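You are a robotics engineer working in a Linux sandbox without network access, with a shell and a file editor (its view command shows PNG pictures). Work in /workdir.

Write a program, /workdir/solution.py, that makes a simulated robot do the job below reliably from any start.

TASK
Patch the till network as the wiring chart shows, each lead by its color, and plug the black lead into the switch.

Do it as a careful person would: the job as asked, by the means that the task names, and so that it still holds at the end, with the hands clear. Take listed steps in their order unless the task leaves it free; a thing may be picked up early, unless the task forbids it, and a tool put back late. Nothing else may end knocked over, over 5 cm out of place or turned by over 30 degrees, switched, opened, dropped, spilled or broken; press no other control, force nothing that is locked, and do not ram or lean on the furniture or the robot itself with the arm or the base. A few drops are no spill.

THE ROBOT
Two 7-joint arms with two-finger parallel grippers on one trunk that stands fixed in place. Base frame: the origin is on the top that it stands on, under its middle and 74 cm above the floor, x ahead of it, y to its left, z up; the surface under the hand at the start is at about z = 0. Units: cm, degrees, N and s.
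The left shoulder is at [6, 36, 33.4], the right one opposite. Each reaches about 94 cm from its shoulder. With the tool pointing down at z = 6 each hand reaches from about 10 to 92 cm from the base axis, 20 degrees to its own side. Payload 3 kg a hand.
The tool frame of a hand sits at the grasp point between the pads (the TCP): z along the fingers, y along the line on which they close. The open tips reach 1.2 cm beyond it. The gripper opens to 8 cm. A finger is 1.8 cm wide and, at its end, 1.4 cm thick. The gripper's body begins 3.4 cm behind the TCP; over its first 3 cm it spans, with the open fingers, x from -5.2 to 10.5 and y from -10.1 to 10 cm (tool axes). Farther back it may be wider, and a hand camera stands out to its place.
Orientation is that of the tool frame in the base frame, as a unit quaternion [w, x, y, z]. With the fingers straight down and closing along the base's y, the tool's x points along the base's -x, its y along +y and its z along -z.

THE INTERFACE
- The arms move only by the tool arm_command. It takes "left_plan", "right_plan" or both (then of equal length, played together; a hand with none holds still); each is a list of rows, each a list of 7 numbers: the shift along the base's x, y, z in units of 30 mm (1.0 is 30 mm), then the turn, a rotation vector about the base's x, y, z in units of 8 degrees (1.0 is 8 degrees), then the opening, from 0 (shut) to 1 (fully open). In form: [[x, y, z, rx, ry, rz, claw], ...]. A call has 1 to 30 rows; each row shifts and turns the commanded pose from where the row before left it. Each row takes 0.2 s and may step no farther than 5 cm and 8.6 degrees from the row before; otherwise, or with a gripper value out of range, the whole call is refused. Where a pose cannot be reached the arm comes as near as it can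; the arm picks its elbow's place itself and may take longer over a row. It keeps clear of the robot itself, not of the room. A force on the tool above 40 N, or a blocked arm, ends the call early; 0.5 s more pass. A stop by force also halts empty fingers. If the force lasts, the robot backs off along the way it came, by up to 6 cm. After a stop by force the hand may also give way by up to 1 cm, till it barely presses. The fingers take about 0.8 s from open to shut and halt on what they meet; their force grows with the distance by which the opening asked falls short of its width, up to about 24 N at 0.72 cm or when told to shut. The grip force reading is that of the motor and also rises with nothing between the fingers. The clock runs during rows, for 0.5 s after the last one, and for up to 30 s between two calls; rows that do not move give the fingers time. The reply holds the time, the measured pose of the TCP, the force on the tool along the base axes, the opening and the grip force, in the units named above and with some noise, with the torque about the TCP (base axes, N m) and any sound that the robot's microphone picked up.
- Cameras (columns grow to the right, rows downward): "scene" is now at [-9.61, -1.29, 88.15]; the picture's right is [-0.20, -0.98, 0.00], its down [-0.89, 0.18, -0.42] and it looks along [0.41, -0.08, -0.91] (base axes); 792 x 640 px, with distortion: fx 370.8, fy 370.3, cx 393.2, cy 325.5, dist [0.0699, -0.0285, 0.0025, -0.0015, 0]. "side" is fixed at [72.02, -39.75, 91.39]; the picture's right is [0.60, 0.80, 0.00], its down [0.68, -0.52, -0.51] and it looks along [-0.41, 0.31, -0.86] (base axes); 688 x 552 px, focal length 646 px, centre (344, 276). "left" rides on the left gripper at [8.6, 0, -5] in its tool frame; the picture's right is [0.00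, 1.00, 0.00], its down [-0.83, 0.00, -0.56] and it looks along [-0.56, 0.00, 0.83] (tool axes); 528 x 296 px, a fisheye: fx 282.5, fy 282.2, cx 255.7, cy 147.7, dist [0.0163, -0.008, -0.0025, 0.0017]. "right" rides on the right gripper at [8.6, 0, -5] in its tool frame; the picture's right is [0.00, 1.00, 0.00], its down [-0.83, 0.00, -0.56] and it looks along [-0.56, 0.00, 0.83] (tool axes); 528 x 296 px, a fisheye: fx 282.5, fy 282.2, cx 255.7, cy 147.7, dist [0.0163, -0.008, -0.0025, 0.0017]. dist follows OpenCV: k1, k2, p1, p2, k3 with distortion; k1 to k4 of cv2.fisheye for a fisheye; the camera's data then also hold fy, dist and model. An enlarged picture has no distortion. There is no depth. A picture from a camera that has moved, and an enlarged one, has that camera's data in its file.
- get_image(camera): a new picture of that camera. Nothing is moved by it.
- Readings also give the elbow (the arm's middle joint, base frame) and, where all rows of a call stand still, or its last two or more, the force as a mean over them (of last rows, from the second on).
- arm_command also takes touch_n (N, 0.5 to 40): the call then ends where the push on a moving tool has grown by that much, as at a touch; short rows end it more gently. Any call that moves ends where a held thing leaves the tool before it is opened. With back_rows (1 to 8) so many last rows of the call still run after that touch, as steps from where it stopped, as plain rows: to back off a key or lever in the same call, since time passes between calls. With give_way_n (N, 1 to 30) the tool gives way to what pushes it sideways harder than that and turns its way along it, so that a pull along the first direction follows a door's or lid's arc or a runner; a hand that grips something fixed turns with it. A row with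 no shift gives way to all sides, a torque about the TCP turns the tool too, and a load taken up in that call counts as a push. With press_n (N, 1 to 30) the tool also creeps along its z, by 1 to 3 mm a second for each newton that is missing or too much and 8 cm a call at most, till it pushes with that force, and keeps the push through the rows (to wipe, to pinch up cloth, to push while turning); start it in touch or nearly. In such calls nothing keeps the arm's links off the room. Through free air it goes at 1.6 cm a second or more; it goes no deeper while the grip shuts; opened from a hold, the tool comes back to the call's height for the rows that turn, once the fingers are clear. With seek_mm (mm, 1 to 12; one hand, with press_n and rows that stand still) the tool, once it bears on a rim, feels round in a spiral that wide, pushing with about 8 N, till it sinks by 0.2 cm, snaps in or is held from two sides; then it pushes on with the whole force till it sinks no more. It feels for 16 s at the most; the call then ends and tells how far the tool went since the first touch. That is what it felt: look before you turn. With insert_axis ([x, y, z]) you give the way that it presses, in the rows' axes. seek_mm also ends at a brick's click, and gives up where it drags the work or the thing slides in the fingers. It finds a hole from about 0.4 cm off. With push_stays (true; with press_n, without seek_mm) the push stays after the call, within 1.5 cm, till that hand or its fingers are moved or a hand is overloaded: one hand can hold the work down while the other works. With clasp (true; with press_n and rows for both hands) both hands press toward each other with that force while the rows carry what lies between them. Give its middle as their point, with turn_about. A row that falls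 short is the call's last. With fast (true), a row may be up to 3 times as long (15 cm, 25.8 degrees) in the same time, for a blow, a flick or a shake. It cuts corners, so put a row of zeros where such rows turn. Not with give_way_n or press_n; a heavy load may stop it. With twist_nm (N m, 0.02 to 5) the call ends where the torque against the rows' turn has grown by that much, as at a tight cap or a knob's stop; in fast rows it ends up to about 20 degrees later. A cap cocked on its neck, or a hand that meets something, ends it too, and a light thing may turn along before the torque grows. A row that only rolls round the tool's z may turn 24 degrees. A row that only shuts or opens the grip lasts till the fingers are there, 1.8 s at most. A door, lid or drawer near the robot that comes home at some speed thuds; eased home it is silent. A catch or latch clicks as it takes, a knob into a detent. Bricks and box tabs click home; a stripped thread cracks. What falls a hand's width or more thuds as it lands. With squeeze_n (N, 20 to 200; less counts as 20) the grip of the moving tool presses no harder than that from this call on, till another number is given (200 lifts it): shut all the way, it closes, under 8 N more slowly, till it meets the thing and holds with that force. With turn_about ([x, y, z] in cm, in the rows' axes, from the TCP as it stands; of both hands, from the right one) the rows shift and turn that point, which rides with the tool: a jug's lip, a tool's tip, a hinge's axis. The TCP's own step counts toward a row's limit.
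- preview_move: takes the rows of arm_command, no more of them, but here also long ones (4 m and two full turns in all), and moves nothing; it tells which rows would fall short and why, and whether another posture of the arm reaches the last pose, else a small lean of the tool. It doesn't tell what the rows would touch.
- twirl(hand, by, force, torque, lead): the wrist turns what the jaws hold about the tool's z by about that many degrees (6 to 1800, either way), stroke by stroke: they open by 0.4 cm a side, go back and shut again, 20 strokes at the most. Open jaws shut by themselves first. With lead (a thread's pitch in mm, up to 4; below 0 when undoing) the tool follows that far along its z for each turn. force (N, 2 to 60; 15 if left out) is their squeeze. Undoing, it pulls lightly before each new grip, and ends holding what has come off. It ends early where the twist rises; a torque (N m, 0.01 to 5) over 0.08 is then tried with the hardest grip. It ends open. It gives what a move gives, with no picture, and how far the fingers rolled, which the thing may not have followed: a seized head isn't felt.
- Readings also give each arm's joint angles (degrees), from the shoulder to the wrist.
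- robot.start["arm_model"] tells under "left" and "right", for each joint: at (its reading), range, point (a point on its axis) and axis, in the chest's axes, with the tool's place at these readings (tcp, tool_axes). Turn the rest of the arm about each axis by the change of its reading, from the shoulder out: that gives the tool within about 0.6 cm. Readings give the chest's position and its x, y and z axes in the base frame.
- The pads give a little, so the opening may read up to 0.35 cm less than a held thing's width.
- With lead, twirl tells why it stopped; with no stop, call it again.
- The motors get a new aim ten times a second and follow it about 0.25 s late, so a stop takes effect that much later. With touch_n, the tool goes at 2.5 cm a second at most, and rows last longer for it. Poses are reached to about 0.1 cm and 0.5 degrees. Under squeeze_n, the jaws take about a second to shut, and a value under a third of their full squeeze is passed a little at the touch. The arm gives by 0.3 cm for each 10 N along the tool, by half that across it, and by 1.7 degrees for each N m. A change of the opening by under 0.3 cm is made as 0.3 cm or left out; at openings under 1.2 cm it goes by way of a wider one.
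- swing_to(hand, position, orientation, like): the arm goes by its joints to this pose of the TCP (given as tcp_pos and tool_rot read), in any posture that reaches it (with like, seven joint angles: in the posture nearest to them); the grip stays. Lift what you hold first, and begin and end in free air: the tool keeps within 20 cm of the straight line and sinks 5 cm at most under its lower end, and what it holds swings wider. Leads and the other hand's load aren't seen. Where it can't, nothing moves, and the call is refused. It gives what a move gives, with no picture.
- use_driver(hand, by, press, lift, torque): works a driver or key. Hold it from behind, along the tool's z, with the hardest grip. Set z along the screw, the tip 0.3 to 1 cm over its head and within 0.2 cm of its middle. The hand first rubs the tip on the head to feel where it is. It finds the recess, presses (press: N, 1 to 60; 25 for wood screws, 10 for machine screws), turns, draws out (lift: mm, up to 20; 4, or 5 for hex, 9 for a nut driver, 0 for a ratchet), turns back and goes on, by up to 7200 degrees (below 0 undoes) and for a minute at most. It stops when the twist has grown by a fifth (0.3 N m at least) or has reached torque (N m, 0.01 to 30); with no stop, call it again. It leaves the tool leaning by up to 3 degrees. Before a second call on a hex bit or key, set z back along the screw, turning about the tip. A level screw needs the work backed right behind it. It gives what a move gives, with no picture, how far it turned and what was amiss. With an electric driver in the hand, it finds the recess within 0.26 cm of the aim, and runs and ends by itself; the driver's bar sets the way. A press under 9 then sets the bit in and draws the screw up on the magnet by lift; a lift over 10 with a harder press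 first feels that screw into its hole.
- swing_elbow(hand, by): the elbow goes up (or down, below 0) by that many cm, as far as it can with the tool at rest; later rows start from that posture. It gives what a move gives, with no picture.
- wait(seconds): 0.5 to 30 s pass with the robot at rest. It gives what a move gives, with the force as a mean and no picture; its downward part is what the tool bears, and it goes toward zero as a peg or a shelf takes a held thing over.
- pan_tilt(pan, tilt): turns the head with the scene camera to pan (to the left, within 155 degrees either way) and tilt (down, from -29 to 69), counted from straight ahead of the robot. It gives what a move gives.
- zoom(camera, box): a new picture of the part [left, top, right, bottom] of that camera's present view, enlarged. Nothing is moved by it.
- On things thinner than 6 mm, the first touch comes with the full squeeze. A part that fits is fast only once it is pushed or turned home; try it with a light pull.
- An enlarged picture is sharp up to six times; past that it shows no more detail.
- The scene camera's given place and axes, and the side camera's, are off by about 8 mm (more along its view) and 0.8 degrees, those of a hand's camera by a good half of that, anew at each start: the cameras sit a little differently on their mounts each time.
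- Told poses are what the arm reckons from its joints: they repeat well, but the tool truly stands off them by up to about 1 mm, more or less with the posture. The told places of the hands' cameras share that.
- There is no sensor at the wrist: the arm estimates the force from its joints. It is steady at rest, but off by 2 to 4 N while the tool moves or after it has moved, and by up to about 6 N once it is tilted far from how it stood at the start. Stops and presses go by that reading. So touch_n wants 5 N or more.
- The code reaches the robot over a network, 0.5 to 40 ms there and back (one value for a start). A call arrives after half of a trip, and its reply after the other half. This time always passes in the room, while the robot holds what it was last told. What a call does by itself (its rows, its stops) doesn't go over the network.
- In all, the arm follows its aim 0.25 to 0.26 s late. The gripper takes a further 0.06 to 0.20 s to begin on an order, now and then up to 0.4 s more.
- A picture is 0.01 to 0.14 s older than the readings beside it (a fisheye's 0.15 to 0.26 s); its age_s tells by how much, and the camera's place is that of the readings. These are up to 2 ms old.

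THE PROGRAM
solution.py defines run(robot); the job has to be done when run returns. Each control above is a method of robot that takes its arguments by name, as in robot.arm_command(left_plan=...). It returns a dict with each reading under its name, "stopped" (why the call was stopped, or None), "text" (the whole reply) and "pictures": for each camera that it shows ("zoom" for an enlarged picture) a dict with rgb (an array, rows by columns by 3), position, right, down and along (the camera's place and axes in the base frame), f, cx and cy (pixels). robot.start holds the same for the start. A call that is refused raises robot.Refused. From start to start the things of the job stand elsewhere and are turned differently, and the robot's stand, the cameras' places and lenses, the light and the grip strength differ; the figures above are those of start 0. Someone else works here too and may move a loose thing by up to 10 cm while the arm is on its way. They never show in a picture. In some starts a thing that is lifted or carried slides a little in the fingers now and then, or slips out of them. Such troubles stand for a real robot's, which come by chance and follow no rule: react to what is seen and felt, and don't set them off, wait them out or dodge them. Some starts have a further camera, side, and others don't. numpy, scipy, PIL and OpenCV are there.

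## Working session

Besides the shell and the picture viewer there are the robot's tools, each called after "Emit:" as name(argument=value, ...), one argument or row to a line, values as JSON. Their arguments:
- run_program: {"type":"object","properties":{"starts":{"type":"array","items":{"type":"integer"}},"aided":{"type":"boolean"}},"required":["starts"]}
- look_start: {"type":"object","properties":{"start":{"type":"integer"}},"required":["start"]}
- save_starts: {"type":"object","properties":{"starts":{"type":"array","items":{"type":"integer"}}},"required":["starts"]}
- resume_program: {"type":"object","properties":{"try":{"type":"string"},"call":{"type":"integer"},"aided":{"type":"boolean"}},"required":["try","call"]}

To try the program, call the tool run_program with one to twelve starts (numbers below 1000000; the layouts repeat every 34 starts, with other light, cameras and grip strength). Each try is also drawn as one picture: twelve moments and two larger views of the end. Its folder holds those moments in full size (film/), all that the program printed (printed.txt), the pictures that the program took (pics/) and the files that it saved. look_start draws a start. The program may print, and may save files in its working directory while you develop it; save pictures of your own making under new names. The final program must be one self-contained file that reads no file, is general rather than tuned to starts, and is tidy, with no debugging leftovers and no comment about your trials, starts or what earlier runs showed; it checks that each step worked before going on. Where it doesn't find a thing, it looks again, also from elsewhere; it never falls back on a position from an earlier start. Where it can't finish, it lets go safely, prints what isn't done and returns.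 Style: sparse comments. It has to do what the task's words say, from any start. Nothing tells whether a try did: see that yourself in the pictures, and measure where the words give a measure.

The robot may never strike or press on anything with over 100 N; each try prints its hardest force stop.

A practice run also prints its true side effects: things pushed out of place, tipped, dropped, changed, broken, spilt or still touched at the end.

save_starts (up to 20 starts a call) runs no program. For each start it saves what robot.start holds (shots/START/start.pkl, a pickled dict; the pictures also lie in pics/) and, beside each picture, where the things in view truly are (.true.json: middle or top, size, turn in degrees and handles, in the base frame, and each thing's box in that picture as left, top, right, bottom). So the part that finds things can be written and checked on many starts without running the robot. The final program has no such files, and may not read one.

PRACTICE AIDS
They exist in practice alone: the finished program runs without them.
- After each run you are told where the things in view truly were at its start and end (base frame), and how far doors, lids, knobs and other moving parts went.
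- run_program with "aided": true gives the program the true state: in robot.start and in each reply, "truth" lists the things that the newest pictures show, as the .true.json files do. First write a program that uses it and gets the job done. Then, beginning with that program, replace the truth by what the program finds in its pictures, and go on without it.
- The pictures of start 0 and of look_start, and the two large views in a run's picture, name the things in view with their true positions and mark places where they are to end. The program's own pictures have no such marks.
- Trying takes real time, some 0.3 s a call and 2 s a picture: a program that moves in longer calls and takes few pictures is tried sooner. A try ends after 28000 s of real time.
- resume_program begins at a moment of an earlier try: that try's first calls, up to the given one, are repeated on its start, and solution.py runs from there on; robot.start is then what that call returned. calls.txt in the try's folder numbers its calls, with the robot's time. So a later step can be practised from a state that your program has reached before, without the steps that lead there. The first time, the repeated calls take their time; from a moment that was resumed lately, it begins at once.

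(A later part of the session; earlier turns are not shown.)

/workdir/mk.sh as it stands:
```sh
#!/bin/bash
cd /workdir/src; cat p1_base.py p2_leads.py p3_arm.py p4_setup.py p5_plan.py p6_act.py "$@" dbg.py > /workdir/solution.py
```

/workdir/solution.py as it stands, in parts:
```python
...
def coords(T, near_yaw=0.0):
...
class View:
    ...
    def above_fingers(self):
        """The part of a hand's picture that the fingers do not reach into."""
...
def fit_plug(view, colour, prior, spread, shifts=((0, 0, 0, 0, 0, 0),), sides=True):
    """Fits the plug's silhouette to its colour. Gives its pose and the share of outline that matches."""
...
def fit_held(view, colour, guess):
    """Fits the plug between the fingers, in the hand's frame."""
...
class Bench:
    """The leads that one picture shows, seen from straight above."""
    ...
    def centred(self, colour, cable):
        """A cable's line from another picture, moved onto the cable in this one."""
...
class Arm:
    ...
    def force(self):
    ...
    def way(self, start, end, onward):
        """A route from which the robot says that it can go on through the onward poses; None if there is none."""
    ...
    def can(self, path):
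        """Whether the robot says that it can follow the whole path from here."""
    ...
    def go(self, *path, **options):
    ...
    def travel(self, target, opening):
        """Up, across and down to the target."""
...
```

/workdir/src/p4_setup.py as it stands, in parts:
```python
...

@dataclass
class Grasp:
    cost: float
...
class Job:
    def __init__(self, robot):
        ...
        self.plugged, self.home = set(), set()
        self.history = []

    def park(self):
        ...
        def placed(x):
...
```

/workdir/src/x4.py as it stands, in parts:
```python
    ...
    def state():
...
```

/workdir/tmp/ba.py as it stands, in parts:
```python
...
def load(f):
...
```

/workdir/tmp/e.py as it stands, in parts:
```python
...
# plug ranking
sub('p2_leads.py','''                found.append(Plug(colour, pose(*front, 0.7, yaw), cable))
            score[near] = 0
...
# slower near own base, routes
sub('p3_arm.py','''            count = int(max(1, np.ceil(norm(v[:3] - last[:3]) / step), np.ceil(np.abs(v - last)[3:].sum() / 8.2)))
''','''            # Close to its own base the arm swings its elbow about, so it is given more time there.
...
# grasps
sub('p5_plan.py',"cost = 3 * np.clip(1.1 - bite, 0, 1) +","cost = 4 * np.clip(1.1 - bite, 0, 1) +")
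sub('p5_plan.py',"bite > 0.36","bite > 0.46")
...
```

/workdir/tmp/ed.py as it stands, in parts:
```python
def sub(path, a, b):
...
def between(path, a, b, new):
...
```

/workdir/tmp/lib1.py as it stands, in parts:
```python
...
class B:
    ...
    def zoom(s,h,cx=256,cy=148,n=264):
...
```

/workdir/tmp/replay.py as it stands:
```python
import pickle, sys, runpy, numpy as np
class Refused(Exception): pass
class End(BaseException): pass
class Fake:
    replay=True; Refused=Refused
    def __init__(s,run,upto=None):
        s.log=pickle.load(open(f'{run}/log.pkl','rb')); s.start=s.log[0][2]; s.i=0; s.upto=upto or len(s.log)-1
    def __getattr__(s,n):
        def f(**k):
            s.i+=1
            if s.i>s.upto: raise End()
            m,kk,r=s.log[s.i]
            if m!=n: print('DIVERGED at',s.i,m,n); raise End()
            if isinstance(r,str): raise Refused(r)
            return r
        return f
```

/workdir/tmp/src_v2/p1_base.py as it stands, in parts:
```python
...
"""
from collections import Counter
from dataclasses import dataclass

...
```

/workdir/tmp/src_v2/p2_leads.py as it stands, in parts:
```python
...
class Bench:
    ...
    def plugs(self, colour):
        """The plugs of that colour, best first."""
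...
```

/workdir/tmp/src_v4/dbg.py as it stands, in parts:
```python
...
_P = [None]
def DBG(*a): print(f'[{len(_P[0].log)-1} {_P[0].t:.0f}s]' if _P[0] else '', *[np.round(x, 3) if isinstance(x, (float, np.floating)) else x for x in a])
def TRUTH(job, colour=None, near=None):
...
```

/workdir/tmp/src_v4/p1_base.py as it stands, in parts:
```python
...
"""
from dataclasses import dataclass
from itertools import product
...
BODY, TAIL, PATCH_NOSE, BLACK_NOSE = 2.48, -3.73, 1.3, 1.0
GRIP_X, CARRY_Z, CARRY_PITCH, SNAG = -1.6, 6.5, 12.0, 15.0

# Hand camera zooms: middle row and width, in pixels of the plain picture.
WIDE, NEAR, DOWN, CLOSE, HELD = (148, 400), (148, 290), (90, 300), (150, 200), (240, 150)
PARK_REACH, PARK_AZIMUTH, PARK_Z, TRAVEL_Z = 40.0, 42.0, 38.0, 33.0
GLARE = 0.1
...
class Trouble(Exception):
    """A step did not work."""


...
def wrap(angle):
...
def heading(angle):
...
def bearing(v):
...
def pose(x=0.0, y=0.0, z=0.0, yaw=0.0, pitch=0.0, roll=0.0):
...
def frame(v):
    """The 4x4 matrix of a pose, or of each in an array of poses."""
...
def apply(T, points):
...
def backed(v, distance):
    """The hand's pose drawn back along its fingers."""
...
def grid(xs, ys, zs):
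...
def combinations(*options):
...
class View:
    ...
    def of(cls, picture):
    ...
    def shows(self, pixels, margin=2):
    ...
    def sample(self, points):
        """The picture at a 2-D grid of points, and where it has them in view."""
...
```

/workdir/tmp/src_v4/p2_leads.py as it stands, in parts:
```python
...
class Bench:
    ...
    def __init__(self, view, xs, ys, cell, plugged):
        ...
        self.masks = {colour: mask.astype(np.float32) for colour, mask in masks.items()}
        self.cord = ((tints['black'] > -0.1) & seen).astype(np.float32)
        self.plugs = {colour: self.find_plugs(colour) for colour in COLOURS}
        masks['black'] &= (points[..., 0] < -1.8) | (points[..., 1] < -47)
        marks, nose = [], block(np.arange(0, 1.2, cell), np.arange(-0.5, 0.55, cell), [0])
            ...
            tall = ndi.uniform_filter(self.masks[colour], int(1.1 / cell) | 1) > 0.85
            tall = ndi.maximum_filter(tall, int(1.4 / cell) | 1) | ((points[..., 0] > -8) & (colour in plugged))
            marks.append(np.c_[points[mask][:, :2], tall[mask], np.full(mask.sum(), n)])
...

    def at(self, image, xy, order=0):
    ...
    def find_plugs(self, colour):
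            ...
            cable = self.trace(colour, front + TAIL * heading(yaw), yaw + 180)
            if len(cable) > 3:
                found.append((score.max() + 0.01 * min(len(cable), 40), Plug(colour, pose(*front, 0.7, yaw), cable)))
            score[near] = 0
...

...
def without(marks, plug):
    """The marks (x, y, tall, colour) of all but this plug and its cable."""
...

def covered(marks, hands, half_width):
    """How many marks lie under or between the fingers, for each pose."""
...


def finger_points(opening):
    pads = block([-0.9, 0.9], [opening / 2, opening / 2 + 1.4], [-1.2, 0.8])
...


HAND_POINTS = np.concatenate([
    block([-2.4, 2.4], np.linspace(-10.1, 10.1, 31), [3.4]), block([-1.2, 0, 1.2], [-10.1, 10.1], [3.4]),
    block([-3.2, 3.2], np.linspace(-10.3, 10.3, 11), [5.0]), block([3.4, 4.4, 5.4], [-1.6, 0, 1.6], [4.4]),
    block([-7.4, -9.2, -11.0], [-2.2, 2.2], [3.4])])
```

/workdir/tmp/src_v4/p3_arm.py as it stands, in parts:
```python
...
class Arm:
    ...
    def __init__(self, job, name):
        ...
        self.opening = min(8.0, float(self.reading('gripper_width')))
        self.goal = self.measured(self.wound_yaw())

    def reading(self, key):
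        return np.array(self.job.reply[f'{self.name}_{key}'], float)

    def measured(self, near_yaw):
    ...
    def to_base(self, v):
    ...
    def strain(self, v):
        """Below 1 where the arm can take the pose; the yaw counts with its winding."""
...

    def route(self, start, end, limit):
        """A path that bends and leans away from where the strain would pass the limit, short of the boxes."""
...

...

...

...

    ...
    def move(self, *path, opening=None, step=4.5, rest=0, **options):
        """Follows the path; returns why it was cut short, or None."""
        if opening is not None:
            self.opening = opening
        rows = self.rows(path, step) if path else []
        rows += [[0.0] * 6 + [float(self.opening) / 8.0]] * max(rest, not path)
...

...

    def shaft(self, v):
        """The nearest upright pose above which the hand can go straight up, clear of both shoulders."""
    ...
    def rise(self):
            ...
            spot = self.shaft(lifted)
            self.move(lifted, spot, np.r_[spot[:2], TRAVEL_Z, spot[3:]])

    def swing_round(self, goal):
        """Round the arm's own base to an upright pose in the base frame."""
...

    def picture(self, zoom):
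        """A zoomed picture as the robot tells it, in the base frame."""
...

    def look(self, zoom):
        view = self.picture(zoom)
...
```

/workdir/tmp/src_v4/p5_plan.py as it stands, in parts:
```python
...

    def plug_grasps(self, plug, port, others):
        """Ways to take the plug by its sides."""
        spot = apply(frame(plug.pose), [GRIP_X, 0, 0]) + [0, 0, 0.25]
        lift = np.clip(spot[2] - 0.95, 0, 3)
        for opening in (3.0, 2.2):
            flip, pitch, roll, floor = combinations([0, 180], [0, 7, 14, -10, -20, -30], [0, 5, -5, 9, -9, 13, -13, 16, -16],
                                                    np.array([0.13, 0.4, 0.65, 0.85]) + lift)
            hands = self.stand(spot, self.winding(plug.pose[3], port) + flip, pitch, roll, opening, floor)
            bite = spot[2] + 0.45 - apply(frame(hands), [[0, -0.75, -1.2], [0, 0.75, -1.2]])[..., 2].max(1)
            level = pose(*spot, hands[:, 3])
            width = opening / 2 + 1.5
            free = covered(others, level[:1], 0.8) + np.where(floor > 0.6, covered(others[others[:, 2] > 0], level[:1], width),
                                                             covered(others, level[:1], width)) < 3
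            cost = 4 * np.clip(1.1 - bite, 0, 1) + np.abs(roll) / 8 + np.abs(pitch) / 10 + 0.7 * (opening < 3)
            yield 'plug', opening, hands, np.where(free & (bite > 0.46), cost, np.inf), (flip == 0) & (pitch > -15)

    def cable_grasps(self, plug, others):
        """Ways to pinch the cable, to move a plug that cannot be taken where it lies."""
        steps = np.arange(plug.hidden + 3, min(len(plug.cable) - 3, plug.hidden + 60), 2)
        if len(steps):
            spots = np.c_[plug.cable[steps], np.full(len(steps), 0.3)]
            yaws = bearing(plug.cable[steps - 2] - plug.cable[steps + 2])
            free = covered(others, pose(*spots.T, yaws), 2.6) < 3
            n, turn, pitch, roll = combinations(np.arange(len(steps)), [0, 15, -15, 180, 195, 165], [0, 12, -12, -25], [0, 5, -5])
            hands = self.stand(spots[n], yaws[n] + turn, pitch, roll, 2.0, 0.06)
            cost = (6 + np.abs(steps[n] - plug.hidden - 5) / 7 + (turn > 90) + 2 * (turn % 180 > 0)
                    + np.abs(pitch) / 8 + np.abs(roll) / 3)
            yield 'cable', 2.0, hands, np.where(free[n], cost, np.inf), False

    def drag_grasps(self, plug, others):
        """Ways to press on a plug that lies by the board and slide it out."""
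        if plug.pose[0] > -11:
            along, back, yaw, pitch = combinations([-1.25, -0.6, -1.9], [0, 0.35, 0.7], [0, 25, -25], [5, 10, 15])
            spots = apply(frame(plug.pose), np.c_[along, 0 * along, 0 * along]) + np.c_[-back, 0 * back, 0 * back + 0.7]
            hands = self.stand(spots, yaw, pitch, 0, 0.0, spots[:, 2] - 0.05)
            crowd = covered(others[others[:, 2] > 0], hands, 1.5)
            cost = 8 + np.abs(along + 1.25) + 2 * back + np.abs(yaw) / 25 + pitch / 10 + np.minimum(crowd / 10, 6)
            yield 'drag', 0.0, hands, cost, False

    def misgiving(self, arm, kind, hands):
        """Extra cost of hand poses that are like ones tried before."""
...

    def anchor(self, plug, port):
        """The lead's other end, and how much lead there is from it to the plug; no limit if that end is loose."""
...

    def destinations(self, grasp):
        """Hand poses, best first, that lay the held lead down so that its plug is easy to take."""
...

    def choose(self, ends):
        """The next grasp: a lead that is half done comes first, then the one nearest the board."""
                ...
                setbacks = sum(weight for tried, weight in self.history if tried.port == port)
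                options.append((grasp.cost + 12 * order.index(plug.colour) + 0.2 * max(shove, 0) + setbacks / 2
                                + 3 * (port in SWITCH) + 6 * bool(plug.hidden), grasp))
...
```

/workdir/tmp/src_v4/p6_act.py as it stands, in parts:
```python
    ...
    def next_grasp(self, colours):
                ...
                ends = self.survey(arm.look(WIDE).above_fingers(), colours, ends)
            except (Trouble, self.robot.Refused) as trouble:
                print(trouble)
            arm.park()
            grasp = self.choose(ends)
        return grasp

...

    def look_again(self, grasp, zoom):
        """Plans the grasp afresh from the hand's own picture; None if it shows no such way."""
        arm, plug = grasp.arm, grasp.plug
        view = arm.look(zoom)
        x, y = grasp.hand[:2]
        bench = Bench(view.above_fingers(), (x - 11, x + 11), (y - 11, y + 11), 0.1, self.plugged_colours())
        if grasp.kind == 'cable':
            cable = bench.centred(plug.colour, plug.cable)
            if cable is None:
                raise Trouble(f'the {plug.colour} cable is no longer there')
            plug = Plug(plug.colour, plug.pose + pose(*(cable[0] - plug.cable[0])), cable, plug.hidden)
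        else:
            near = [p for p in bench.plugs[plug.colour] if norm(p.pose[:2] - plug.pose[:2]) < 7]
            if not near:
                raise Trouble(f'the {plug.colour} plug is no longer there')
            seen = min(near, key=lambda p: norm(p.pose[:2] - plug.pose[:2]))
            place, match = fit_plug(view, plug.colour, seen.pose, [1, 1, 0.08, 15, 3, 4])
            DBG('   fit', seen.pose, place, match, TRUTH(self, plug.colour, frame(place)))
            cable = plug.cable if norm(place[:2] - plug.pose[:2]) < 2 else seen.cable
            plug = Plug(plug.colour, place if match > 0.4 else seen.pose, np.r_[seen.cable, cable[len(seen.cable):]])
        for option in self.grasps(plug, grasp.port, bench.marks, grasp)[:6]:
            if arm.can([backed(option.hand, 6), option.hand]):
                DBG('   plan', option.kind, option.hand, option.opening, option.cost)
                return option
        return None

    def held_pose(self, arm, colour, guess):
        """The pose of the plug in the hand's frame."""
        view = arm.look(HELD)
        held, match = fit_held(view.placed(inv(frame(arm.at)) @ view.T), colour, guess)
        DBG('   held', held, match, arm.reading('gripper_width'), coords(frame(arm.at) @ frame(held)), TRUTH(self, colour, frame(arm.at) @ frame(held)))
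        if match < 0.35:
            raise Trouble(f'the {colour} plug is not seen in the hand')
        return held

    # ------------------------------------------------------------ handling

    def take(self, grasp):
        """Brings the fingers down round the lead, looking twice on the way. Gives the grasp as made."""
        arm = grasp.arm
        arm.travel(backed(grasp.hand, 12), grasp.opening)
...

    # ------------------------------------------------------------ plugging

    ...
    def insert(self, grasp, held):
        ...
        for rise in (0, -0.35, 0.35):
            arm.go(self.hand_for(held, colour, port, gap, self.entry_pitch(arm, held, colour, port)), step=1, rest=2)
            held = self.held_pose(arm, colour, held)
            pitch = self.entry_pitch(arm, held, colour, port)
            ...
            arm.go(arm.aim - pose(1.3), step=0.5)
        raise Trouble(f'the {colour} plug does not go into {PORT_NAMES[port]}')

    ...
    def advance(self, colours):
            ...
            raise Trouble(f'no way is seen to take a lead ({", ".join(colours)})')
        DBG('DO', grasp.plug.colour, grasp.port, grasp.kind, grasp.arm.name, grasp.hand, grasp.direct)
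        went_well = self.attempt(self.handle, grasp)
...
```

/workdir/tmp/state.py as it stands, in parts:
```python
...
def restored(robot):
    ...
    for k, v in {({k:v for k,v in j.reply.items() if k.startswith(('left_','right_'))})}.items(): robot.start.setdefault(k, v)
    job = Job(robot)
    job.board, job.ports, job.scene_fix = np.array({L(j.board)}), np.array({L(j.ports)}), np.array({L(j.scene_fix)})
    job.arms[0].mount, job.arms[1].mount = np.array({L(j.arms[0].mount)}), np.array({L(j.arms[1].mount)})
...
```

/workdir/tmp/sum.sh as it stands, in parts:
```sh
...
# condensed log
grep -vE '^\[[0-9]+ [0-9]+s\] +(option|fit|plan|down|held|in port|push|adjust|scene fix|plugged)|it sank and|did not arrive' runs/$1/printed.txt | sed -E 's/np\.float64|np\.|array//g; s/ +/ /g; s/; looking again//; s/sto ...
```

```bash
cd /workdir && python - <<'E'
import sys; sys.path.insert(0,'tmp')
from ed import *
# ---- constants
sub('p1_base.py','''GRIP_X, CARRY_Z, CARRY_PITCH, SNAG = -1.6, 6.5, 12.0, 15.0

# Hand camera zooms: middle row and width, in pixels of the plain picture.
WIDE, NEAR, DOWN, CLOSE, HELD = (148, 400), (148, 290), (90, 300), (150, 200), (240, 150)
''','''GRIP_X, CARRY_Z, TURN_Z, CARRY_PITCH, SNAG = -1.6, 6.5, 18.0, 12.0, 15.0

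# Hand camera zooms in degrees: to the right of its axis, below it, and the width.
WIDE, NEAR, DOWN, CLOSE = (0, 0, 81), (0, 0, 59), (0, -12, 61), (0, 0, 41)
''')
sub('p1_base.py','from dataclasses import','from collections import Counter\nfrom dataclasses import')
sub('p1_base.py','''    """A step did not work."""
''','''    """A step did not work."""
''')
# ---- leads
sub('p2_leads.py','''@dataclass
class Plug:''','''def on_its_side(view, v):
    """Whether a patch plug has the ribs and the narrow nose of its side face on top."""
    def strip(xs, ys, z):
        return np.log(view.sample(apply(frame(v), grid(xs, ys, [z])[:, :, 0]))[0] + 10.0)

    xs = np.arange(-2.05, -0.45, 0.02)
    shade = strip(xs, np.arange(-0.4, 0.41, 0.03), 0.71).mean((1, 2))
    ripple = shade - ndi.gaussian_filter1d(shade, 5, mode='nearest')
    ribs = np.abs(np.exp(2j * np.pi * xs / np.arange(0.25, 0.36, 0.02)[:, None]) @ ripple).max() / len(xs)
    nose = strip(np.arange(0.6, 1.05, 0.03), np.arange(-0.9, 0.91, 0.02), 0.47).mean(0)
    edges = ndi.maximum_filter1d(norm(ndi.gaussian_filter1d(nose, 1.2, axis=0, order=1), axis=1), 3) + 0.002
    middles = np.arange(40, 51)
    narrow, wide = (np.max(edges[middles - half] * edges[middles + half]) for half in (21, 29))
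    return 1000 * ribs + np.log(narrow / wide) > 4


@dataclass
class Plug:''')
sub('p2_leads.py','''        self.cord = ((tints['black'] > -0.1) & seen).astype(np.float32)
''','''        self.cord = ((tints['black'] > -0.1) & seen).astype(np.float32)
        self.shown = view.shows(pixels).astype(np.float32)
''')
sub('p2_leads.py','''            if len(cable) > 3:
''','''            if len(cable) > 3 or not self.at(self.shown, front[None] + (TAIL - 2.5) * heading(yaw))[0]:
''')
sub('p2_leads.py','''((points[..., 0] > -8) & (colour in plugged))''','''((points[..., 0] > -9) & (colour in plugged))''')
between('p2_leads.py','def covered(','def finger_points','''def covered(marks, hands, half_width, half_length=1.0):
    """How many marks lie under or between the fingers, for each pose."""
    counts = np.zeros(len(hands), int)
    if len(marks):
        near = cKDTree(marks[:, :2]).query_ball_point(hands[:, :2], np.hypot(half_length, half_width))
        for n, hand in enumerate(hands):
            along, across = np.abs(heading(hand[3] + np.array([0, 90])) @ (marks[near[n], :2] - hand[:2]).T)
            counts[n] = np.sum((along < half_length) & (across < half_width))
    return counts


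''')
# ---- arm
sub('p3_arm.py','''        self.goal = self.measured(self.wound_yaw())

    def reading''','''        self.holding = False
        self.goal = self.measured(self.wound_yaw())
        lens = View.of(job.robot.start['pictures'][name])
        self.lens = lens.placed(inv(frame(self.goal)) @ lens.T)

    def reading''')
sub('p3_arm.py','''    def route(self, start''','''    def cramp(self, v):
        """How far the pose lies within the ring round the arm's own base where its elbow is nearly folded."""
        return np.clip(35 - norm(self.to_base(v)[..., :2] - self.shoulder[:2], axis=-1), 0, None)

    def route(self, start''')
sub('p3_arm.py','''            self.opening = opening
''','''            self.opening, self.holding = opening, False
''')
sub('p3_arm.py','''                self.goal = self.measured(self.wound_yaw())
                return reply['stopped']
''','''                self.goal = self.measured(self.wound_yaw())
                self.holding &= 'left the tool' not in reply['text']
                return reply['stopped']
''')
between('p3_arm.py','    def shaft(self, v):','    def swing_round','''    def shaft(self, v, spare=0):
        """The nearest upright pose above which the hand can go straight up, clear of both shoulders."""
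        spots = v * [1, 1, 1, 1, 0, 0] + pose(*combinations(*[np.arange(-20, 21, 2.0)] * 2))
        high = spots * [1, 1, 0, 1, 1, 1] + pose(z=TRAVEL_Z)
        reach = norm(self.to_base(spots)[:, :2] - self.shoulder[:2], axis=1)
        cost = (norm(spots[:, :2] - v[:2], axis=1) + 300 * np.clip(self.strain(high) - 0.96 + spare / 200, 0, None)
                + 5 * np.clip(33 + spare - reach, 0, None) + np.clip(spots[:, 0] - max(v[0], -2), 0, None))
        return spots[cost.argmin()]

    def rise(self):
        for spare in (0, 5, 10, 15):
            if self.goal[2] > TRAVEL_Z - (1 if spare == 0 else 8):
                return
            lifted = self.aim + pose(z=np.clip(9 - self.goal[2], 0, 6))
            spot = self.shaft(lifted, spare)
            self.move(*[lifted][spare > 5 and self.goal[2] > 5:], spot * [1, 1, 0, 1, 1, 1] + pose(z=max(spot[2], 8)),
                      np.r_[spot[:2], TRAVEL_Z, spot[3:]])
        if self.goal[2] < 14:
            raise Trouble(f'the {self.name} arm cannot rise')

''')
between('p3_arm.py','    def picture(self, zoom):','    def look(self','''    def zoom_on(self, point, span):
        """The zoom that shows so many cm round a point of the hand's frame."""
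        x, y, z = apply(inv(self.lens.T @ frame(self.mount)), point)
        return np.degrees([np.arctan2(x, np.hypot(y, z)), np.arctan2(y, z), span / norm([x, y, z])])

    def picture(self, zoom):
        """A zoomed picture as the robot tells it, in the base frame."""
        column, row, width = self.lens.f * np.radians(zoom) + np.r_[self.lens.centre, 0]
        row = min(row, len(self.lens.rgb) - 3)
        box = np.round([column - width / 2, row - 2, column + width / 2, row + 2]).tolist()
        return View.of(self.job.robot.zoom(camera=self.name, box=box)['pictures']['zoom'])

''')
sub('p3_arm.py','''            self.move(*[lifted][spare > 5 and self.goal[2] > 5:], spot * [1, 1, 0, 1, 1, 1] + pose(z=max(spot[2], 8)),
                      np.r_[spot[:2], TRAVEL_Z, spot[3:]])
''','''            self.move(lifted, spot, np.r_[spot[:2], TRAVEL_Z, spot[3:]])
''')
sub('p4_setup.py','''        self.history = []
''','''        self.history, self.blocked = [], []
        self.doubts, self.turns = Counter(), Counter()
''')
E
python tmp/calls.py 017_start4 134 | cut -c1-100; python - <<'E'
import pickle,numpy as np
L=pickle.load(open('/workdir/runs/017_start4/log.pkl','rb'))
print(np.round(L[134][1]['right_plan'],2).tolist()); print(L[134][2]['text'][-600:]); print(L[0][2]['pictures'].keys(), {k:v for k,v in L[0][2]['pictures']['left'].items() if k!='rgb'})
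E
```

```text
134 arm_command right {} [19.13, -10.18, 6.46] [0.5, 1.3, -1.2] [17, 2, 41, 174, -16, 5, -32] None

[[0.0, 0.0, 0.67, 0.0, 0.0, 0.0, 0.3], [0.0, 0.0, 0.67, 0.0, 0.0, 0.0, 0.3], [0.0, 0.0, 0.67, 0.0, 0.0, 0.0, 0.3], [0.22, 0.44, 0.0, 0.0, 0.0, 0.0, 0.3], [0.22, 0.44, 0.0, 0.0, 0.0, 0.0, 0.3], [0.22, 0.44, 0.0, 0.0, 0.0, 0.0, 0.3], [0.0, 0.0, 0.71, 0.0, 0.0, 0.0, 0.3], [0.0, 0.0, 0.71, 0.0, 0.0, 0.0, 0.3], [0.0, 0.0, 0.71, 0.0, 0.0, 0.0, 0.3], [0.0, 0.0, 0.71, 0.0, 0.0, 0.0, 0.3], [0.0, 0.0, 0.71, 0.0, 0.0, 0.0, 0.3], [0.0, 0.0, 0.71, 0.0, 0.0, 0.0, 0.3], [0.0, 0.0, 0.71, 0.0, 0.0, 0.0, 0.3], [0.0, 0.0, 0.71, 0.0, 0.0, 0.0, 0.3], [0.0, 0.0, 0.71, 0.0, 0.0, 0.0, 0.3], [0.0, 0.0, 0.71, 0.0, 0.0, 0.0, 0.3], [0.0, 0.0, 0.71, 0.0, 0.0, 0.0, 0.3], [0.0, 0.0, 0.71, 0.0, 0.0, 0.0, 0.3]]
_rot: [0.0, 0.795, -0.606, 0.0]
right_contact_force: [0.5, 1.3, -1.2]
right_torque: [-0.14, -0.01, 0.26]
right_gripper_width: 2.39
right_grasp_force: 0.1
right_joint angles: [17.1, 2.0, 41.0, 173.9, -15.8, 4.8, -31.6]
right_elbow: [11.39, -28.7, 64.81]
right hand out of reach, approached as far as the arm can: row 3 (row 3: joint 4 at its end (1 is at the shoulder); short by 0.8 cm and 0.0 degrees)
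right joints allow a turn about the tool's z of: [150.0, -30.0]
chest position: [-0.01, 0.0, 33.39]
chest axes: [[1.0, -0.0001, 0.0], [0.0001, 1.0, 0.0], [0.0, 0.0, 1.0]]
head pan, tilt: [0.0, 62.0]
dict_keys(['scene', 'right', 'left', 'side']) {'position': array([54.88, 25.77, 36.69]), 'right': array([ 3.2e-03,  1.0e+00, -3.0e-04]), 'down': array([ 0.8263, -0.0025,  0.5631]), 'along': array([ 0.5631, -0.0021, -0.8263]), 'f': 282.5, 'cx': 255.7, 'cy': 147.7, 'fy': 282.2, 'dist': array([ 0.0163, -0.008 , -0.0025,  0.0017]), 'model': 'fisheye', 'age_s': 0.211}
```

```bash
cd /workdir && grep -n "def rise" -A11 src/p3_arm.py && python - <<'E'
import sys; sys.path.insert(0,'tmp')
from ed import *
between('p3_arm.py','    def rise(self):','    def swing_round','''    def rise(self):
        """Up to travelling height; where the folded elbow stops that, farther out from the shoulder."""
        for spare, low, high in ((0, 9, 1), (4, 5, 8), (9, 5, 8), (15, 3, 8)):
            if self.goal[2] > TRAVEL_Z - high:
                return
            lifted = self.aim + pose(z=np.clip(low - self.goal[2], 0, 6))
            spot = self.shaft(lifted, spare)
            self.move(lifted, spot, np.r_[spot[:2], TRAVEL_Z, spot[3:]])
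        if self.goal[2] < 14:
            raise Trouble(f'the {self.name} arm cannot rise')

''')
between('p5_plan.py','    def plug_grasps(self','    def anchor(self','''    def plug_grasps(self, plug, port, others):
        """Ways to take the plug by its sides."""
        spot = apply(frame(plug.pose), [GRIP_X, 0, 0]) + [0, 0, 0.25]
        level, lift = pose(*spot, plug.pose[3])[None], np.clip(spot[2] - 0.95, 0, 3)
        tall = others[others[:, 2] > 0]
        for opening in (3.0, 2.2):
            flip, pitch, roll, floor = combinations([0, 180], [0, 7, 14, -10, -20, -30], [0, 5, -5, 9, -9, 13, -13, 16, -16],
                                                    np.array([0.13, 0.4, 0.65, 0.85]) + lift)
            hands = self.stand(spot, self.winding(plug.pose[3], port) + flip, pitch, roll, opening, floor)
            bite = spot[2] + 0.45 - apply(frame(hands), [[0, -0.75, -1.2], [0, 0.75, -1.2]])[..., 2].max(1)
            width = opening / 2 + 1.5
            crowd = np.where(floor > 0.6, covered(tall, level, width), covered(others, level, width))
            free = covered(others, level, 0.8) + crowd < 3
            cost = 4 * np.clip(1.1 - bite, 0, 1) + np.abs(roll) / 8 + np.abs(pitch) / 10 + 0.7 * (opening < 3)
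            yield 'plug', opening, hands, np.where(free & (bite > 0.46), cost, np.inf), (flip == 0) & (pitch > -15)

    def cable_grasps(self, kind, plug, others):
        """Ways to pinch the cable: near the plug to move it, or farther back to turn it over."""
        first, best, last = np.add((3, 5, 60), plug.hidden) if kind == 'cable' else (16, 24, 36)
        steps = np.arange(first, min(len(plug.cable) - 3, last), 2)
        if len(steps):
            spots = np.c_[plug.cable[steps], np.full(len(steps), 0.3)]
            level = pose(*spots.T, bearing(plug.cable[steps - 2] - plug.cable[steps + 2]))
            crowd = np.where(covered(others, level, 2.6) < 3, np.minimum(covered(others, level, 3.3, 1.8) / 12, 4), np.inf)
            n, turn, pitch, roll = combinations(np.arange(len(steps)), [0, 15, -15, 180, 195, 165], [0, 12, -12, -25], [0, 5, -5])
            hands = self.stand(spots[n], level[n, 3] + turn, pitch, roll, 2.0, 0.06)
            cost = (6 + np.abs(steps[n] - best) / 7 + crowd[n] + (turn > 90) + 2 * (turn % 180 > 0)
                    + np.abs(pitch) / 8 + np.abs(roll) / 3)
            yield kind, 2.0, hands, cost, False

    def slide_grasps(self, plug, others):
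        """Ways to press the shut fingertips on a cable that lies along the board, to slide its plug out."""
        steps = np.arange(plug.hidden + 4, min(len(plug.cable) - 3, plug.hidden + 20))
        steps = steps[plug.cable[steps, 0] > -9]
        if len(steps):
            n, front, yaw, pitch = combinations(steps, [0, 0.3, 0.55], [0, 20, -20], [0, 8, 15])
            hands = pose(*plug.cable[n].T, 0.25, yaw, pitch)
            hands[:, :3] += hands[:, :3] - apply(frame(hands), np.c_[front, 0 * n, 0 * n - 1.2][:, None])[:, 0]
            crossing = np.abs(heading(bearing(plug.cable[n - 2] - plug.cable[n + 2]))[:, 0])
            cost = (8 + np.abs(n - plug.hidden - 5) / 3 + 2 * front + np.abs(yaw) / 20 + pitch / 10 + 6 * crossing ** 2
                    + np.minimum(covered(others, hands, 1.6, 1.2) / 10, 3))
            yield 'slide', 0.0, hands, np.where(covered(others[others[:, 2] > 0], hands, 1.8, 1.3) < 3, cost, np.inf), False

    def misgiving(self, arm, kind, hands):
        """Extra cost of hand poses that are like ones tried before."""
        cost = np.zeros(len(hands))
        for grasp, weight in self.history:
            if grasp.kind == kind:
                apart = norm(hands[:, :2] - grasp.hand[:2], axis=1) / 4 + np.abs(wrap(hands[:, 3] - grasp.hand[3])) / 90
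                cost += weight * np.clip(1.3 - apart, 0, 1) * (1 if grasp.arm is arm else 0.4)
        for grasp in self.blocked:
            cost += 15 * (grasp.kind == kind) * (norm(hands[:, :2] - grasp.hand[:2], axis=1) < 3)
        return cost

    def grasps(self, plug, port, marks, like=None):
        """The ways found to get at the plug, cheapest first; with `like`, only those near that grasp."""
        others, found, askew = without(marks, plug), [], self.doubts[port] >= 2
        ways = [*self.cable_grasps('cable', plug, others), *self.slide_grasps(plug, others)]
        if not plug.hidden:
            ways += self.plug_grasps(plug, port, others)
        if askew:
            ways += self.cable_grasps('turn', plug, others)
        for kind, opening, hands, cost, forward in ways:
            if like and like.kind != kind:
                continue
            cost = np.where(self.clear(hands, opening), cost, np.inf) + askew * {'turn': -4, 'plug': 18}.get(kind, 6)
            for arm, turn in product([like.arm] if like else self.arms, (0, 360, -360)):
                wound = hands + pose(yaw=turn)
                direct = forward & np.full(len(hands), turn == 0 and self.serves(arm, port))
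                effort = arm.effort(wound)
                total = (cost + 4 * (kind == 'plug') * ~direct + 0.3 * arm.cramp(hands)
                         + np.where(effort < 1, 20 * np.clip(effort - 0.9, 0, 1), np.inf))
                if like:
                    apart = norm(wound[:, :2] - like.hand[:2], axis=1) * (kind != 'plug')
                    total += np.where((np.abs(wound[:, 3] - like.hand[3]) < 100) & (apart < 5), apart / 2, np.inf)
                else:
                    total += self.misgiving(arm, kind, wound)
                found += [Grasp(total[n], kind, arm, wound[n], opening, direct[n], plug, port)
                          for n in np.argsort(total)[:6] if np.isfinite(total[n])]
        return sorted(found, key=lambda grasp: grasp.cost)

''')
between('p5_plan.py','    def destinations(self','    def choose(self','''    def ease(self, plug, port, places):
        """For a grid of places, how easily the plug could be taken there, and the same for their surroundings."""
        others, places = without(self.marks, plug)[::2], places.reshape(-1, 6)
        takes = pose(*(places[:, :2] + GRIP_X * heading(places[:, 3])).T, 1.35, self.winding(places[:, 3], port))
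        easy = self.clear(takes, 3.0)
        easy &= np.any([(a.effort(takes) < 0.96) & (self.misgiving(a, 'plug', takes) < 2.5) & self.serves(a, port)
                        for a in self.arms], 0)
        easy[easy] = covered(others[others[:, 2] > 0], takes[easy], 3.4, 2.0) < 2
        ease = easy.astype(float)
        ease[easy] -= 0.45 * (covered(others, takes[easy], 3.0, 2.0) > 1)
        return ease

    def destinations(self, grasp, lean=0):
        """Hand poses, best first, that lay the held lead down so that its plug is easy to take."""
        plug, port, arm = grasp.plug, grasp.port, grasp.arm
        pinch = norm(plug.cable - grasp.hand[:2], axis=1).argmin()
        beyond, now, stance = 0.5 * pinch - TAIL, plug.pose, grasp.hand
        if lean:
            # A lifted plug comes down again straight ahead of the fingers.
            yaw = bearing(plug.cable[pinch - 2] - plug.cable[pinch + 2])
            now = pose(*(stance[:2] + 0.85 * beyond * heading(yaw)), 0, yaw)
            stance = pose(*stance[:2], 1.9 - apply(frame(pose(roll=lean)), HAND_POINTS)[:, 2].min(), stance[3], 0, lean)
        xs, ys, turns = np.arange(-29, -3, 2.0), np.arange(-58, 21, 2.0), np.arange(-120, 121, 15.0)
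        x, y, turn = combinations(xs, ys, turns)
        places = pose(x, y, 0, now[3] + turn)
        ease = self.ease(plug, port, places)
        room = ndi.uniform_filter(ease.reshape(len(xs), len(ys), -1), 3, mode='nearest').ravel()

        anchor, limit = self.anchor(plug, port)
        before, after = now[:2] - anchor, places[:, :2] - anchor
        distance, lever = norm(after - before, axis=1), stance[:2] - now[:2]
        hands = pose(*(places[:, :2] + apply(frame(pose(yaw=turn)), [np.r_[lever, 0]])[:, 0, :2]).T,
                     stance[2], stance[3] + turn, *stance[4:])
        trunk = np.minimum(*(norm(arm.to_base(v)[:, :2], axis=1) for v in (places, hands)))
        cost = (8 * (1 - ease) + 10 * (1 - room) + 0.15 * distance + 0.5 * arm.cramp(hands)
                + 0.15 * np.clip(norm(before) - norm(after, axis=1), 0, None)
                + 0.04 * np.abs(turn - wrap(bearing(after) - bearing(before)))
                + 0.06 * np.clip(np.abs(self.winding(places[:, 3], port)) - 100, 0, None) + 0.6 * np.clip(21 - trunk, 0, None)
                + 0.5 * np.clip(np.abs(y + 20) - 34, 0, None) + 0.2 * np.clip(np.abs(x + 15) - 4, 0, None))
        slack, usable = limit - beyond, (arm.effort(hands) < 1) & self.clear(hands, 3.0)
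        if lean:
            wrist, body = backed(hands, 21), apply(frame(hands), HAND_POINTS)
            usable &= (wrist[:, 0] < -3) & (np.abs(wrist[:, 1] + 22) < 38)
            usable &= np.all((body[..., 0] < -9) | (body[..., 2] > 7), 1)
            usable &= norm(hands[:, :2] - anchor, axis=1) ** 2 + (TURN_Z - 4) ** 2 < slack ** 2
        else:
            # A plug far from the fingers follows only a pull.
            cost += max(norm(lever) - 7, 0) * (np.abs(turn) / 100 + 0.03 * (distance - (after - before) @ lever / norm(lever)))
            cost += 10 * (distance + np.abs(turn) / 10 < 3)
            usable &= norm(hands[:, :2] - anchor, axis=1) <= max(slack, norm(stance[:2] - anchor))
        order = np.flatnonzero(usable)[np.argsort(cost[usable])][:200]
        order = order[np.argsort(cost[order] + 3 * (covered(without(self.marks, plug), hands[order], 2.6) > 2))]
        DBG('destinations', lean, len(order), *[f'{places[n][[0, 1, 3]].round()} {cost[n]:.1f} {room[n]:.2f}' for n in order[:1]])
        return hands[order[[n for n in (0, 1, 3, 7, 15, 31) if n < len(order)]]]

''')
sub('p5_plan.py','''"""For a grid of places, how easily the plug could be taken there, and the same for their surroundings."""
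        others, places = without(self.marks, plug)[::2], places.reshape(-1, 6)
''','''"""From 0 to 1, how easily the plug could be taken at each of these places."""
        others = without(self.marks, plug)[::2]
''')
sub('p5_plan.py','12 * order.index(plug.colour)','18 * order.index(plug.colour)')
E
echo done
```

```text
173:    def rise(self):
174-        for spare in (0, 5, 10, 15):
175-            if self.goal[2] > TRAVEL_Z - (1 if spare == 0 else 8):
176-                return
177-            lifted = self.aim + pose(z=np.clip(9 - self.goal[2], 0, 6))
178-            spot = self.shaft(lifted, spare)
179-            self.move(lifted, spot, np.r_[spot[:2], TRAVEL_Z, spot[3:]])
180-        if self.goal[2] < 14:
181-            raise Trouble(f'the {self.name} arm cannot rise')
182-
183-    def swing_round(self, goal):
184-        """Round the arm's own base to an upright pose in the base frame."""
done
```

```bash
cd /workdir && python - <<'E'
import sys; sys.path.insert(0,'tmp')
from ed import *
between('p6_act.py','    def look_again(self','    # ------------------------------------------------------------ plugging','''    def look_again(self, grasp, zoom):
        """Plans the grasp afresh from the hand's own picture; None if it shows no such way."""
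        arm, plug = grasp.arm, grasp.plug
        view = arm.look(zoom)
        x, y = grasp.hand[:2]
        bench = Bench(view.above_fingers(), (x - 11, x + 11), (y - 11, y + 11), 0.1, self.plugged_colours())
        unseen = without(self.marks, plug)
        marks = np.r_[bench.marks, unseen[bench.at(bench.shown, unseen[:, :2]) == 0]]
        if grasp.kind == 'plug':
            near = [p for p in bench.plugs[plug.colour] if norm(p.pose[:2] - plug.pose[:2]) < 7]
            if not near:
                raise Trouble(f'the {plug.colour} plug is no longer there')
            seen = min(near, key=lambda p: norm(p.pose[:2] - plug.pose[:2]))
            place, match = fit_plug(view, plug.colour, seen.pose, [1, 1, 0.08, 15, 3, 4])
            DBG('   fit', place, round(match, 2), TRUTH(self, plug.colour, frame(place)))
            if zoom == CLOSE and plug.colour != 'black' and match > 0.6 and abs(place[5]) < 15 and on_its_side(view, place):
                self.doubts[grasp.port] = 2
                raise Trouble(f'the {plug.colour} plug lies on its side')
            cable = plug.cable if norm(place[:2] - plug.pose[:2]) < 2 else seen.cable
            plug = Plug(plug.colour, place if match > 0.4 else seen.pose, np.r_[seen.cable, cable[len(seen.cable):]])
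        else:
            cable = bench.centred(plug.colour, plug.cable)
            if cable is None:
                raise Trouble(f'the {plug.colour} cable is no longer there')
            plug = Plug(plug.colour, plug.pose + pose(*(cable[0] - plug.cable[0])), cable, plug.hidden)
        for option in self.grasps(plug, grasp.port, marks, grasp)[:6]:
            if arm.can([backed(option.hand, 6), option.hand]):
                DBG('   plan', option.kind, option.hand, option.opening, option.cost)
                return option
        return None

    def held_pose(self, arm, colour, guess):
        """The pose of the plug in the hand's frame."""
        view = arm.look(arm.zoom_on(apply(frame(guess), [GRIP_X, 0, 0]), 5.8))
        held, match = fit_held(view.placed(inv(frame(arm.at)) @ view.T), colour, guess)
        DBG('   held', held, match, arm.reading('gripper_width'), TRUTH(self, colour, frame(arm.at) @ frame(held)))
        if match < 0.35:
            raise Trouble(f'the {colour} plug is not seen in the hand')
        return held

    # ------------------------------------------------------------ handling

    def take(self, grasp):
        """Brings the fingers down to the lead, looking twice on the way. Gives the grasp as made."""
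        arm, colour = grasp.arm, grasp.plug.colour
        arm.travel(backed(grasp.hand, 12), grasp.opening)
        nearer = self.look_again(grasp, DOWN) or grasp
        arm.go(backed(nearer.hand, 6), opening=nearer.opening, rest=2)
        final = self.look_again(nearer, CLOSE)
        if final is None:
            self.blocked.append(grasp)
            raise Trouble(f'the {colour} lead cannot be taken that way')
        arm.go(backed(final.hand, 3), opening=final.opening, step=2)
        aim = final.hand + np.r_[(arm.aim - arm.at)[:3], 0, 0, 0]
        for _ in range(2):
            if not arm.move(aim, step=0.5, touch_n=12) or arm.force[2] > 6:
                break
        miss = arm.at - final.hand
        DBG('   down', miss[:3], arm.force)
        if miss[2] > (0.6 if final.kind == 'slide' else 0.3) or norm(miss[:2]) > 0.5:
            self.blocked.append(grasp)
            raise Trouble(f'the fingers did not get down to the {colour} lead')
        return final

    def handle(self, grasp):
        grasp = self.take(grasp)
        arm, colour = grasp.arm, grasp.plug.colour
        if grasp.kind == 'slide':
            return self.slide(grasp)
        arm.move(opening=0.0)
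        width = float(arm.reading('gripper_width'))
        DBG('   width', width)
        if not (1.2 < width < 2.05 if grasp.kind == 'plug' else width < 0.75):
            arm.move(opening=grasp.opening)
            raise Trouble(f'the fingers did not close on the {colour} lead alone')
        arm.holding, self.blocked = True, []
        held = coords(inv(frame(arm.at)) @ frame(grasp.plug.pose))
        raised = backed(arm.aim, 2)
        arm.go(raised, np.r_[raised[:2], max(CARRY_Z, raised[2]), raised[3:]], step=1, rest=2)
        if grasp.kind == 'turn':
            return self.turn_over(grasp)
        if arm.reading('gripper_width') > 1.7:
            # Held across its corners, the plug has to be set down flat first.
            self.doubts[grasp.port] += 1
        elif grasp.direct:
            return self.insert(grasp, self.held_pose(arm, colour, held))
        return self.lay_down(grasp)

    def slide(self, grasp):
        """Draws the cable away from the board, and a little back to part it from the leads that it met."""
        arm, start = grasp.arm, grasp.arm.aim
        paths = [[start - pose(far), start - pose(far - 2)] for far in np.clip(start[0] + 13, 7, 11) * np.array([1, 0.75, 0.5])]
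        self.blocked = []
        arm.move(*next((path for path in paths if arm.can(path)), paths[-1]), step=0.4, touch_n=18)
        DBG('   slid', (arm.at - start)[:3], arm.force)

    def lay_down(self, grasp):
        arm = grasp.arm
        for hand in self.destinations(grasp):
            route = arm.way(arm.aim, np.r_[hand[:2], CARRY_Z, hand[3:]], [hand])
            if route:
                arm.go(*route, step=1.5, touch_n=SNAG)
                break
        else:
            hand = grasp.hand
        arm.move(hand + pose(z=2), hand + pose(z=0.3), step=0.5, touch_n=12)
        self.release(arm)

    def turn_over(self, grasp):
        """Lowers the hanging plug with the hand leaning far over, so that it tips onto its next face."""
        arm, plug = grasp.arm, grasp.plug
        pinch = norm(plug.cable - grasp.hand[:2], axis=1).argmin()
        facing = np.sign(heading(grasp.hand[3]) @ (plug.cable[pinch - 2] - plug.cable[pinch + 2]))
        self.turns[grasp.port] += 1
        for lean in np.array([66, 55, -66, -55]) * facing * (-1) ** self.turns[grasp.port]:
            for hand in self.destinations(grasp, lean):
                top = pose(*hand[:2], TURN_Z, hand[3])
                leaning, upright = [top + pose(roll=lean), hand], [hand * [1, 1, 1, 1, 0, 0], pose(*hand[:2], 3.5, hand[3])]
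                route = arm.way(arm.aim, top, leaning + upright)
                if route:
                    arm.go(*route, *leaning, step=2.5, rest=1, touch_n=SNAG)
                    self.doubts[grasp.port] = 0
                    arm.move(opening=3.5)
                    arm.move(*upright, step=1.5, touch_n=12)
                    return arm.move(opening=6.0)
        return self.lay_down(grasp)

    @staticmethod
    def release(arm):
        """Opens in two steps, as a cable may still rest in the groove of a finger."""
        arm.move(opening=2.8)
        arm.move(backed(arm.aim, 1.3), step=1)
        arm.move(opening=5.0)

    def let_go(self, arm):
        """Sets down whatever the hand still holds, away from the boxes."""
        if arm.holding:
            here = arm.aim
            away = pose(min(here[0], -13), here[1], max(here[2], 3), here[3])
            arm.move(np.r_[away[0], here[1:]], away, step=1.5, touch_n=SNAG)
            arm.move(pose(*arm.aim[:2], 1.7, away[3]), step=0.5, touch_n=10)
            self.release(arm)
        elif arm.opening == 0:
            arm.move(opening=2.6)

''')
sub('p6_act.py','''            arm.go(self.hand_for(held, colour, port, gap, self.entry_pitch(arm, held, colour, port)), step=1, rest=2)
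''','''            arm.go(self.hand_for(held, colour, port, gap, self.entry_pitch(arm, held, colour, port) or 0), step=1, rest=2)
''')
sub('p6_act.py','''        raise Trouble(f'the {colour} plug does not go into''','''        self.doubts[port] += colour != 'black'
        raise Trouble(f'the {colour} plug does not go into''')
sub('p6_act.py','''            self.doubts[grasp.port] += 1
''','''            self.doubts[grasp.port] += colour != 'black'
''')
sub('p6_act.py','''        except (Trouble, self.robot.Refused) as trouble:
            print(f'{trouble}; looking again')
        for arm in self.arms:
            self.let_go(arm)
''','''        except (Trouble, self.robot.Refused, ValueError, IndexError) as trouble:
            print(f'{trouble}; looking again')
            DBGX(trouble)
        for arm in self.arms:
            self.let_go(arm)
''')
sub('p6_act.py',"grasp.kind, grasp.arm.name, grasp.hand, grasp.direct)","grasp.kind, grasp.arm.name, grasp.hand.round(), grasp.direct)")
# quieter development log: details go to a file, the printed log keeps the main lines
s=open('src/dbg.py').read()
s=s.replace("def DBG(*a): print(f'[{len(_P[0].log)-1} {_P[0].t:.0f}s]' if _P[0] else '', *[np.round(x, 3) if isinstance(x, (float, np.floating)) else x for x in a])",
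'''_F = []
_print = print
def print(*a):
    if getattr(_P[0] and _P[0]._r, 'replay', False) is True or not _P[0]: return _print(*a)
    if not _F: _F.append(open('detail.txt', 'w'))
    _print(*a, file=_F[0], flush=True)
    if str(a[0]).startswith(('All leads', 'Not done', 'real', 'BUG')): _print(*a)
def DBG(*a): print(f'[{len(_P[0].log)-1} {_P[0].t:.0f}s]' if _P[0] else '', *[np.round(x, 3) if isinstance(x, (float, np.floating)) else x for x in a])
def DBGX(e):
    import traceback
    if isinstance(e, (ValueError, IndexError)): print('BUG', traceback.format_exc()[-900:])''')
open('src/dbg.py','w').write(s)
E
sed -i 's#runs/$1/printed.txt#$(ls runs/$1/detail.txt 2>/dev/null || echo runs/$1/printed.txt)#' tmp/sum.sh; ./mk.sh; python -m pyflakes solution.py 2>/dev/null | head; python -c "import solution"; python tmp/rr.py 017_start9 2>&1 | tail -12 | cut -c1-200; grep -n "'pics'\|pictures" src/st.py tmp/state.py
```

```text
[66 91s]    push {'press_n': 27, 'seek_mm': 3} ['the left tool went since the first touch: [0.88, 0.01, 0.06]'] [ -1.65 -32.78   4.03  -0.17  -1.37  -0.23] [-1.6 -1.3 -1. ]
[66 91s]    depth 1.265 pitch 0 True [ 1.76 -0.06  0.03 -0.52 -1.15  0.39] [-1.6 -1.3 -1. ] err [-0.02 -0.07  0.   -0.48 -2.15]
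[67 92s] plugged {6} home {6}
[71 100s]    option 9.8 yellow 0 [-1.31  1.32 85.72] slide right [-2.1  -6.38  1.44  0.    8.    0.  ] 0.0 False
[71 100s]    option 31.9 green 1 [ -6.81  -9.59 101.73] slide left [ -4.39 -22.04   1.44   0.     8.     0.  ] 0.0 False
[71 100s]    option 34.8 green 4 [ -2.11 -58.72 -85.67] cable left [ -3.17 -49.55   1.46 -85.67   0.     5.  ] 2.0 False
[71 100s]    option 40.4 red 2 [-3.81 11.83 88.54] plug right [-3.85 10.17  1.43 88.54  7.    0.  ] 3.0 True
[71 100s]    option 41.7 red 7 [ -7.33 -36.97 -95.18] plug left [ -7.32 -35.36   1.77 -95.18   0.     9.  ] 3.0 True
[71 100s] DO yellow 0 slide right [-2. -6.  1.  0.  8.  0.] False
the right arm did not arrive (out of reach); looking again
DIVERGED at 76 zoom arm_command
real 6 cpu 7 calls 76
src/st.py:10:    job.scene = View.of(robot.get_image(camera='scene')['pictures']['scene'])
tmp/state.py:23:    job.scene = View.of(robot.get_image(camera='scene')['pictures']['scene'])
```

```bash
cd /workdir && python - <<'E'
s=open('tmp/state.py').read()
s=s.replace("    job = Job(robot)\n","    robot.start['pictures'] = {{n: robot.get_image(camera=n)['pictures'][n] for n in ('left', 'right')}}\n    job = Job(robot)\n")
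s=s.replace("    job.scene = View","    job.doubts.update({dict(j.doubts)})\n    job.scene = View")
open('tmp/state.py','w').write(s)
E
./mk.sh; cp -r src tmp/src_v5
```

```text
(no output)
```

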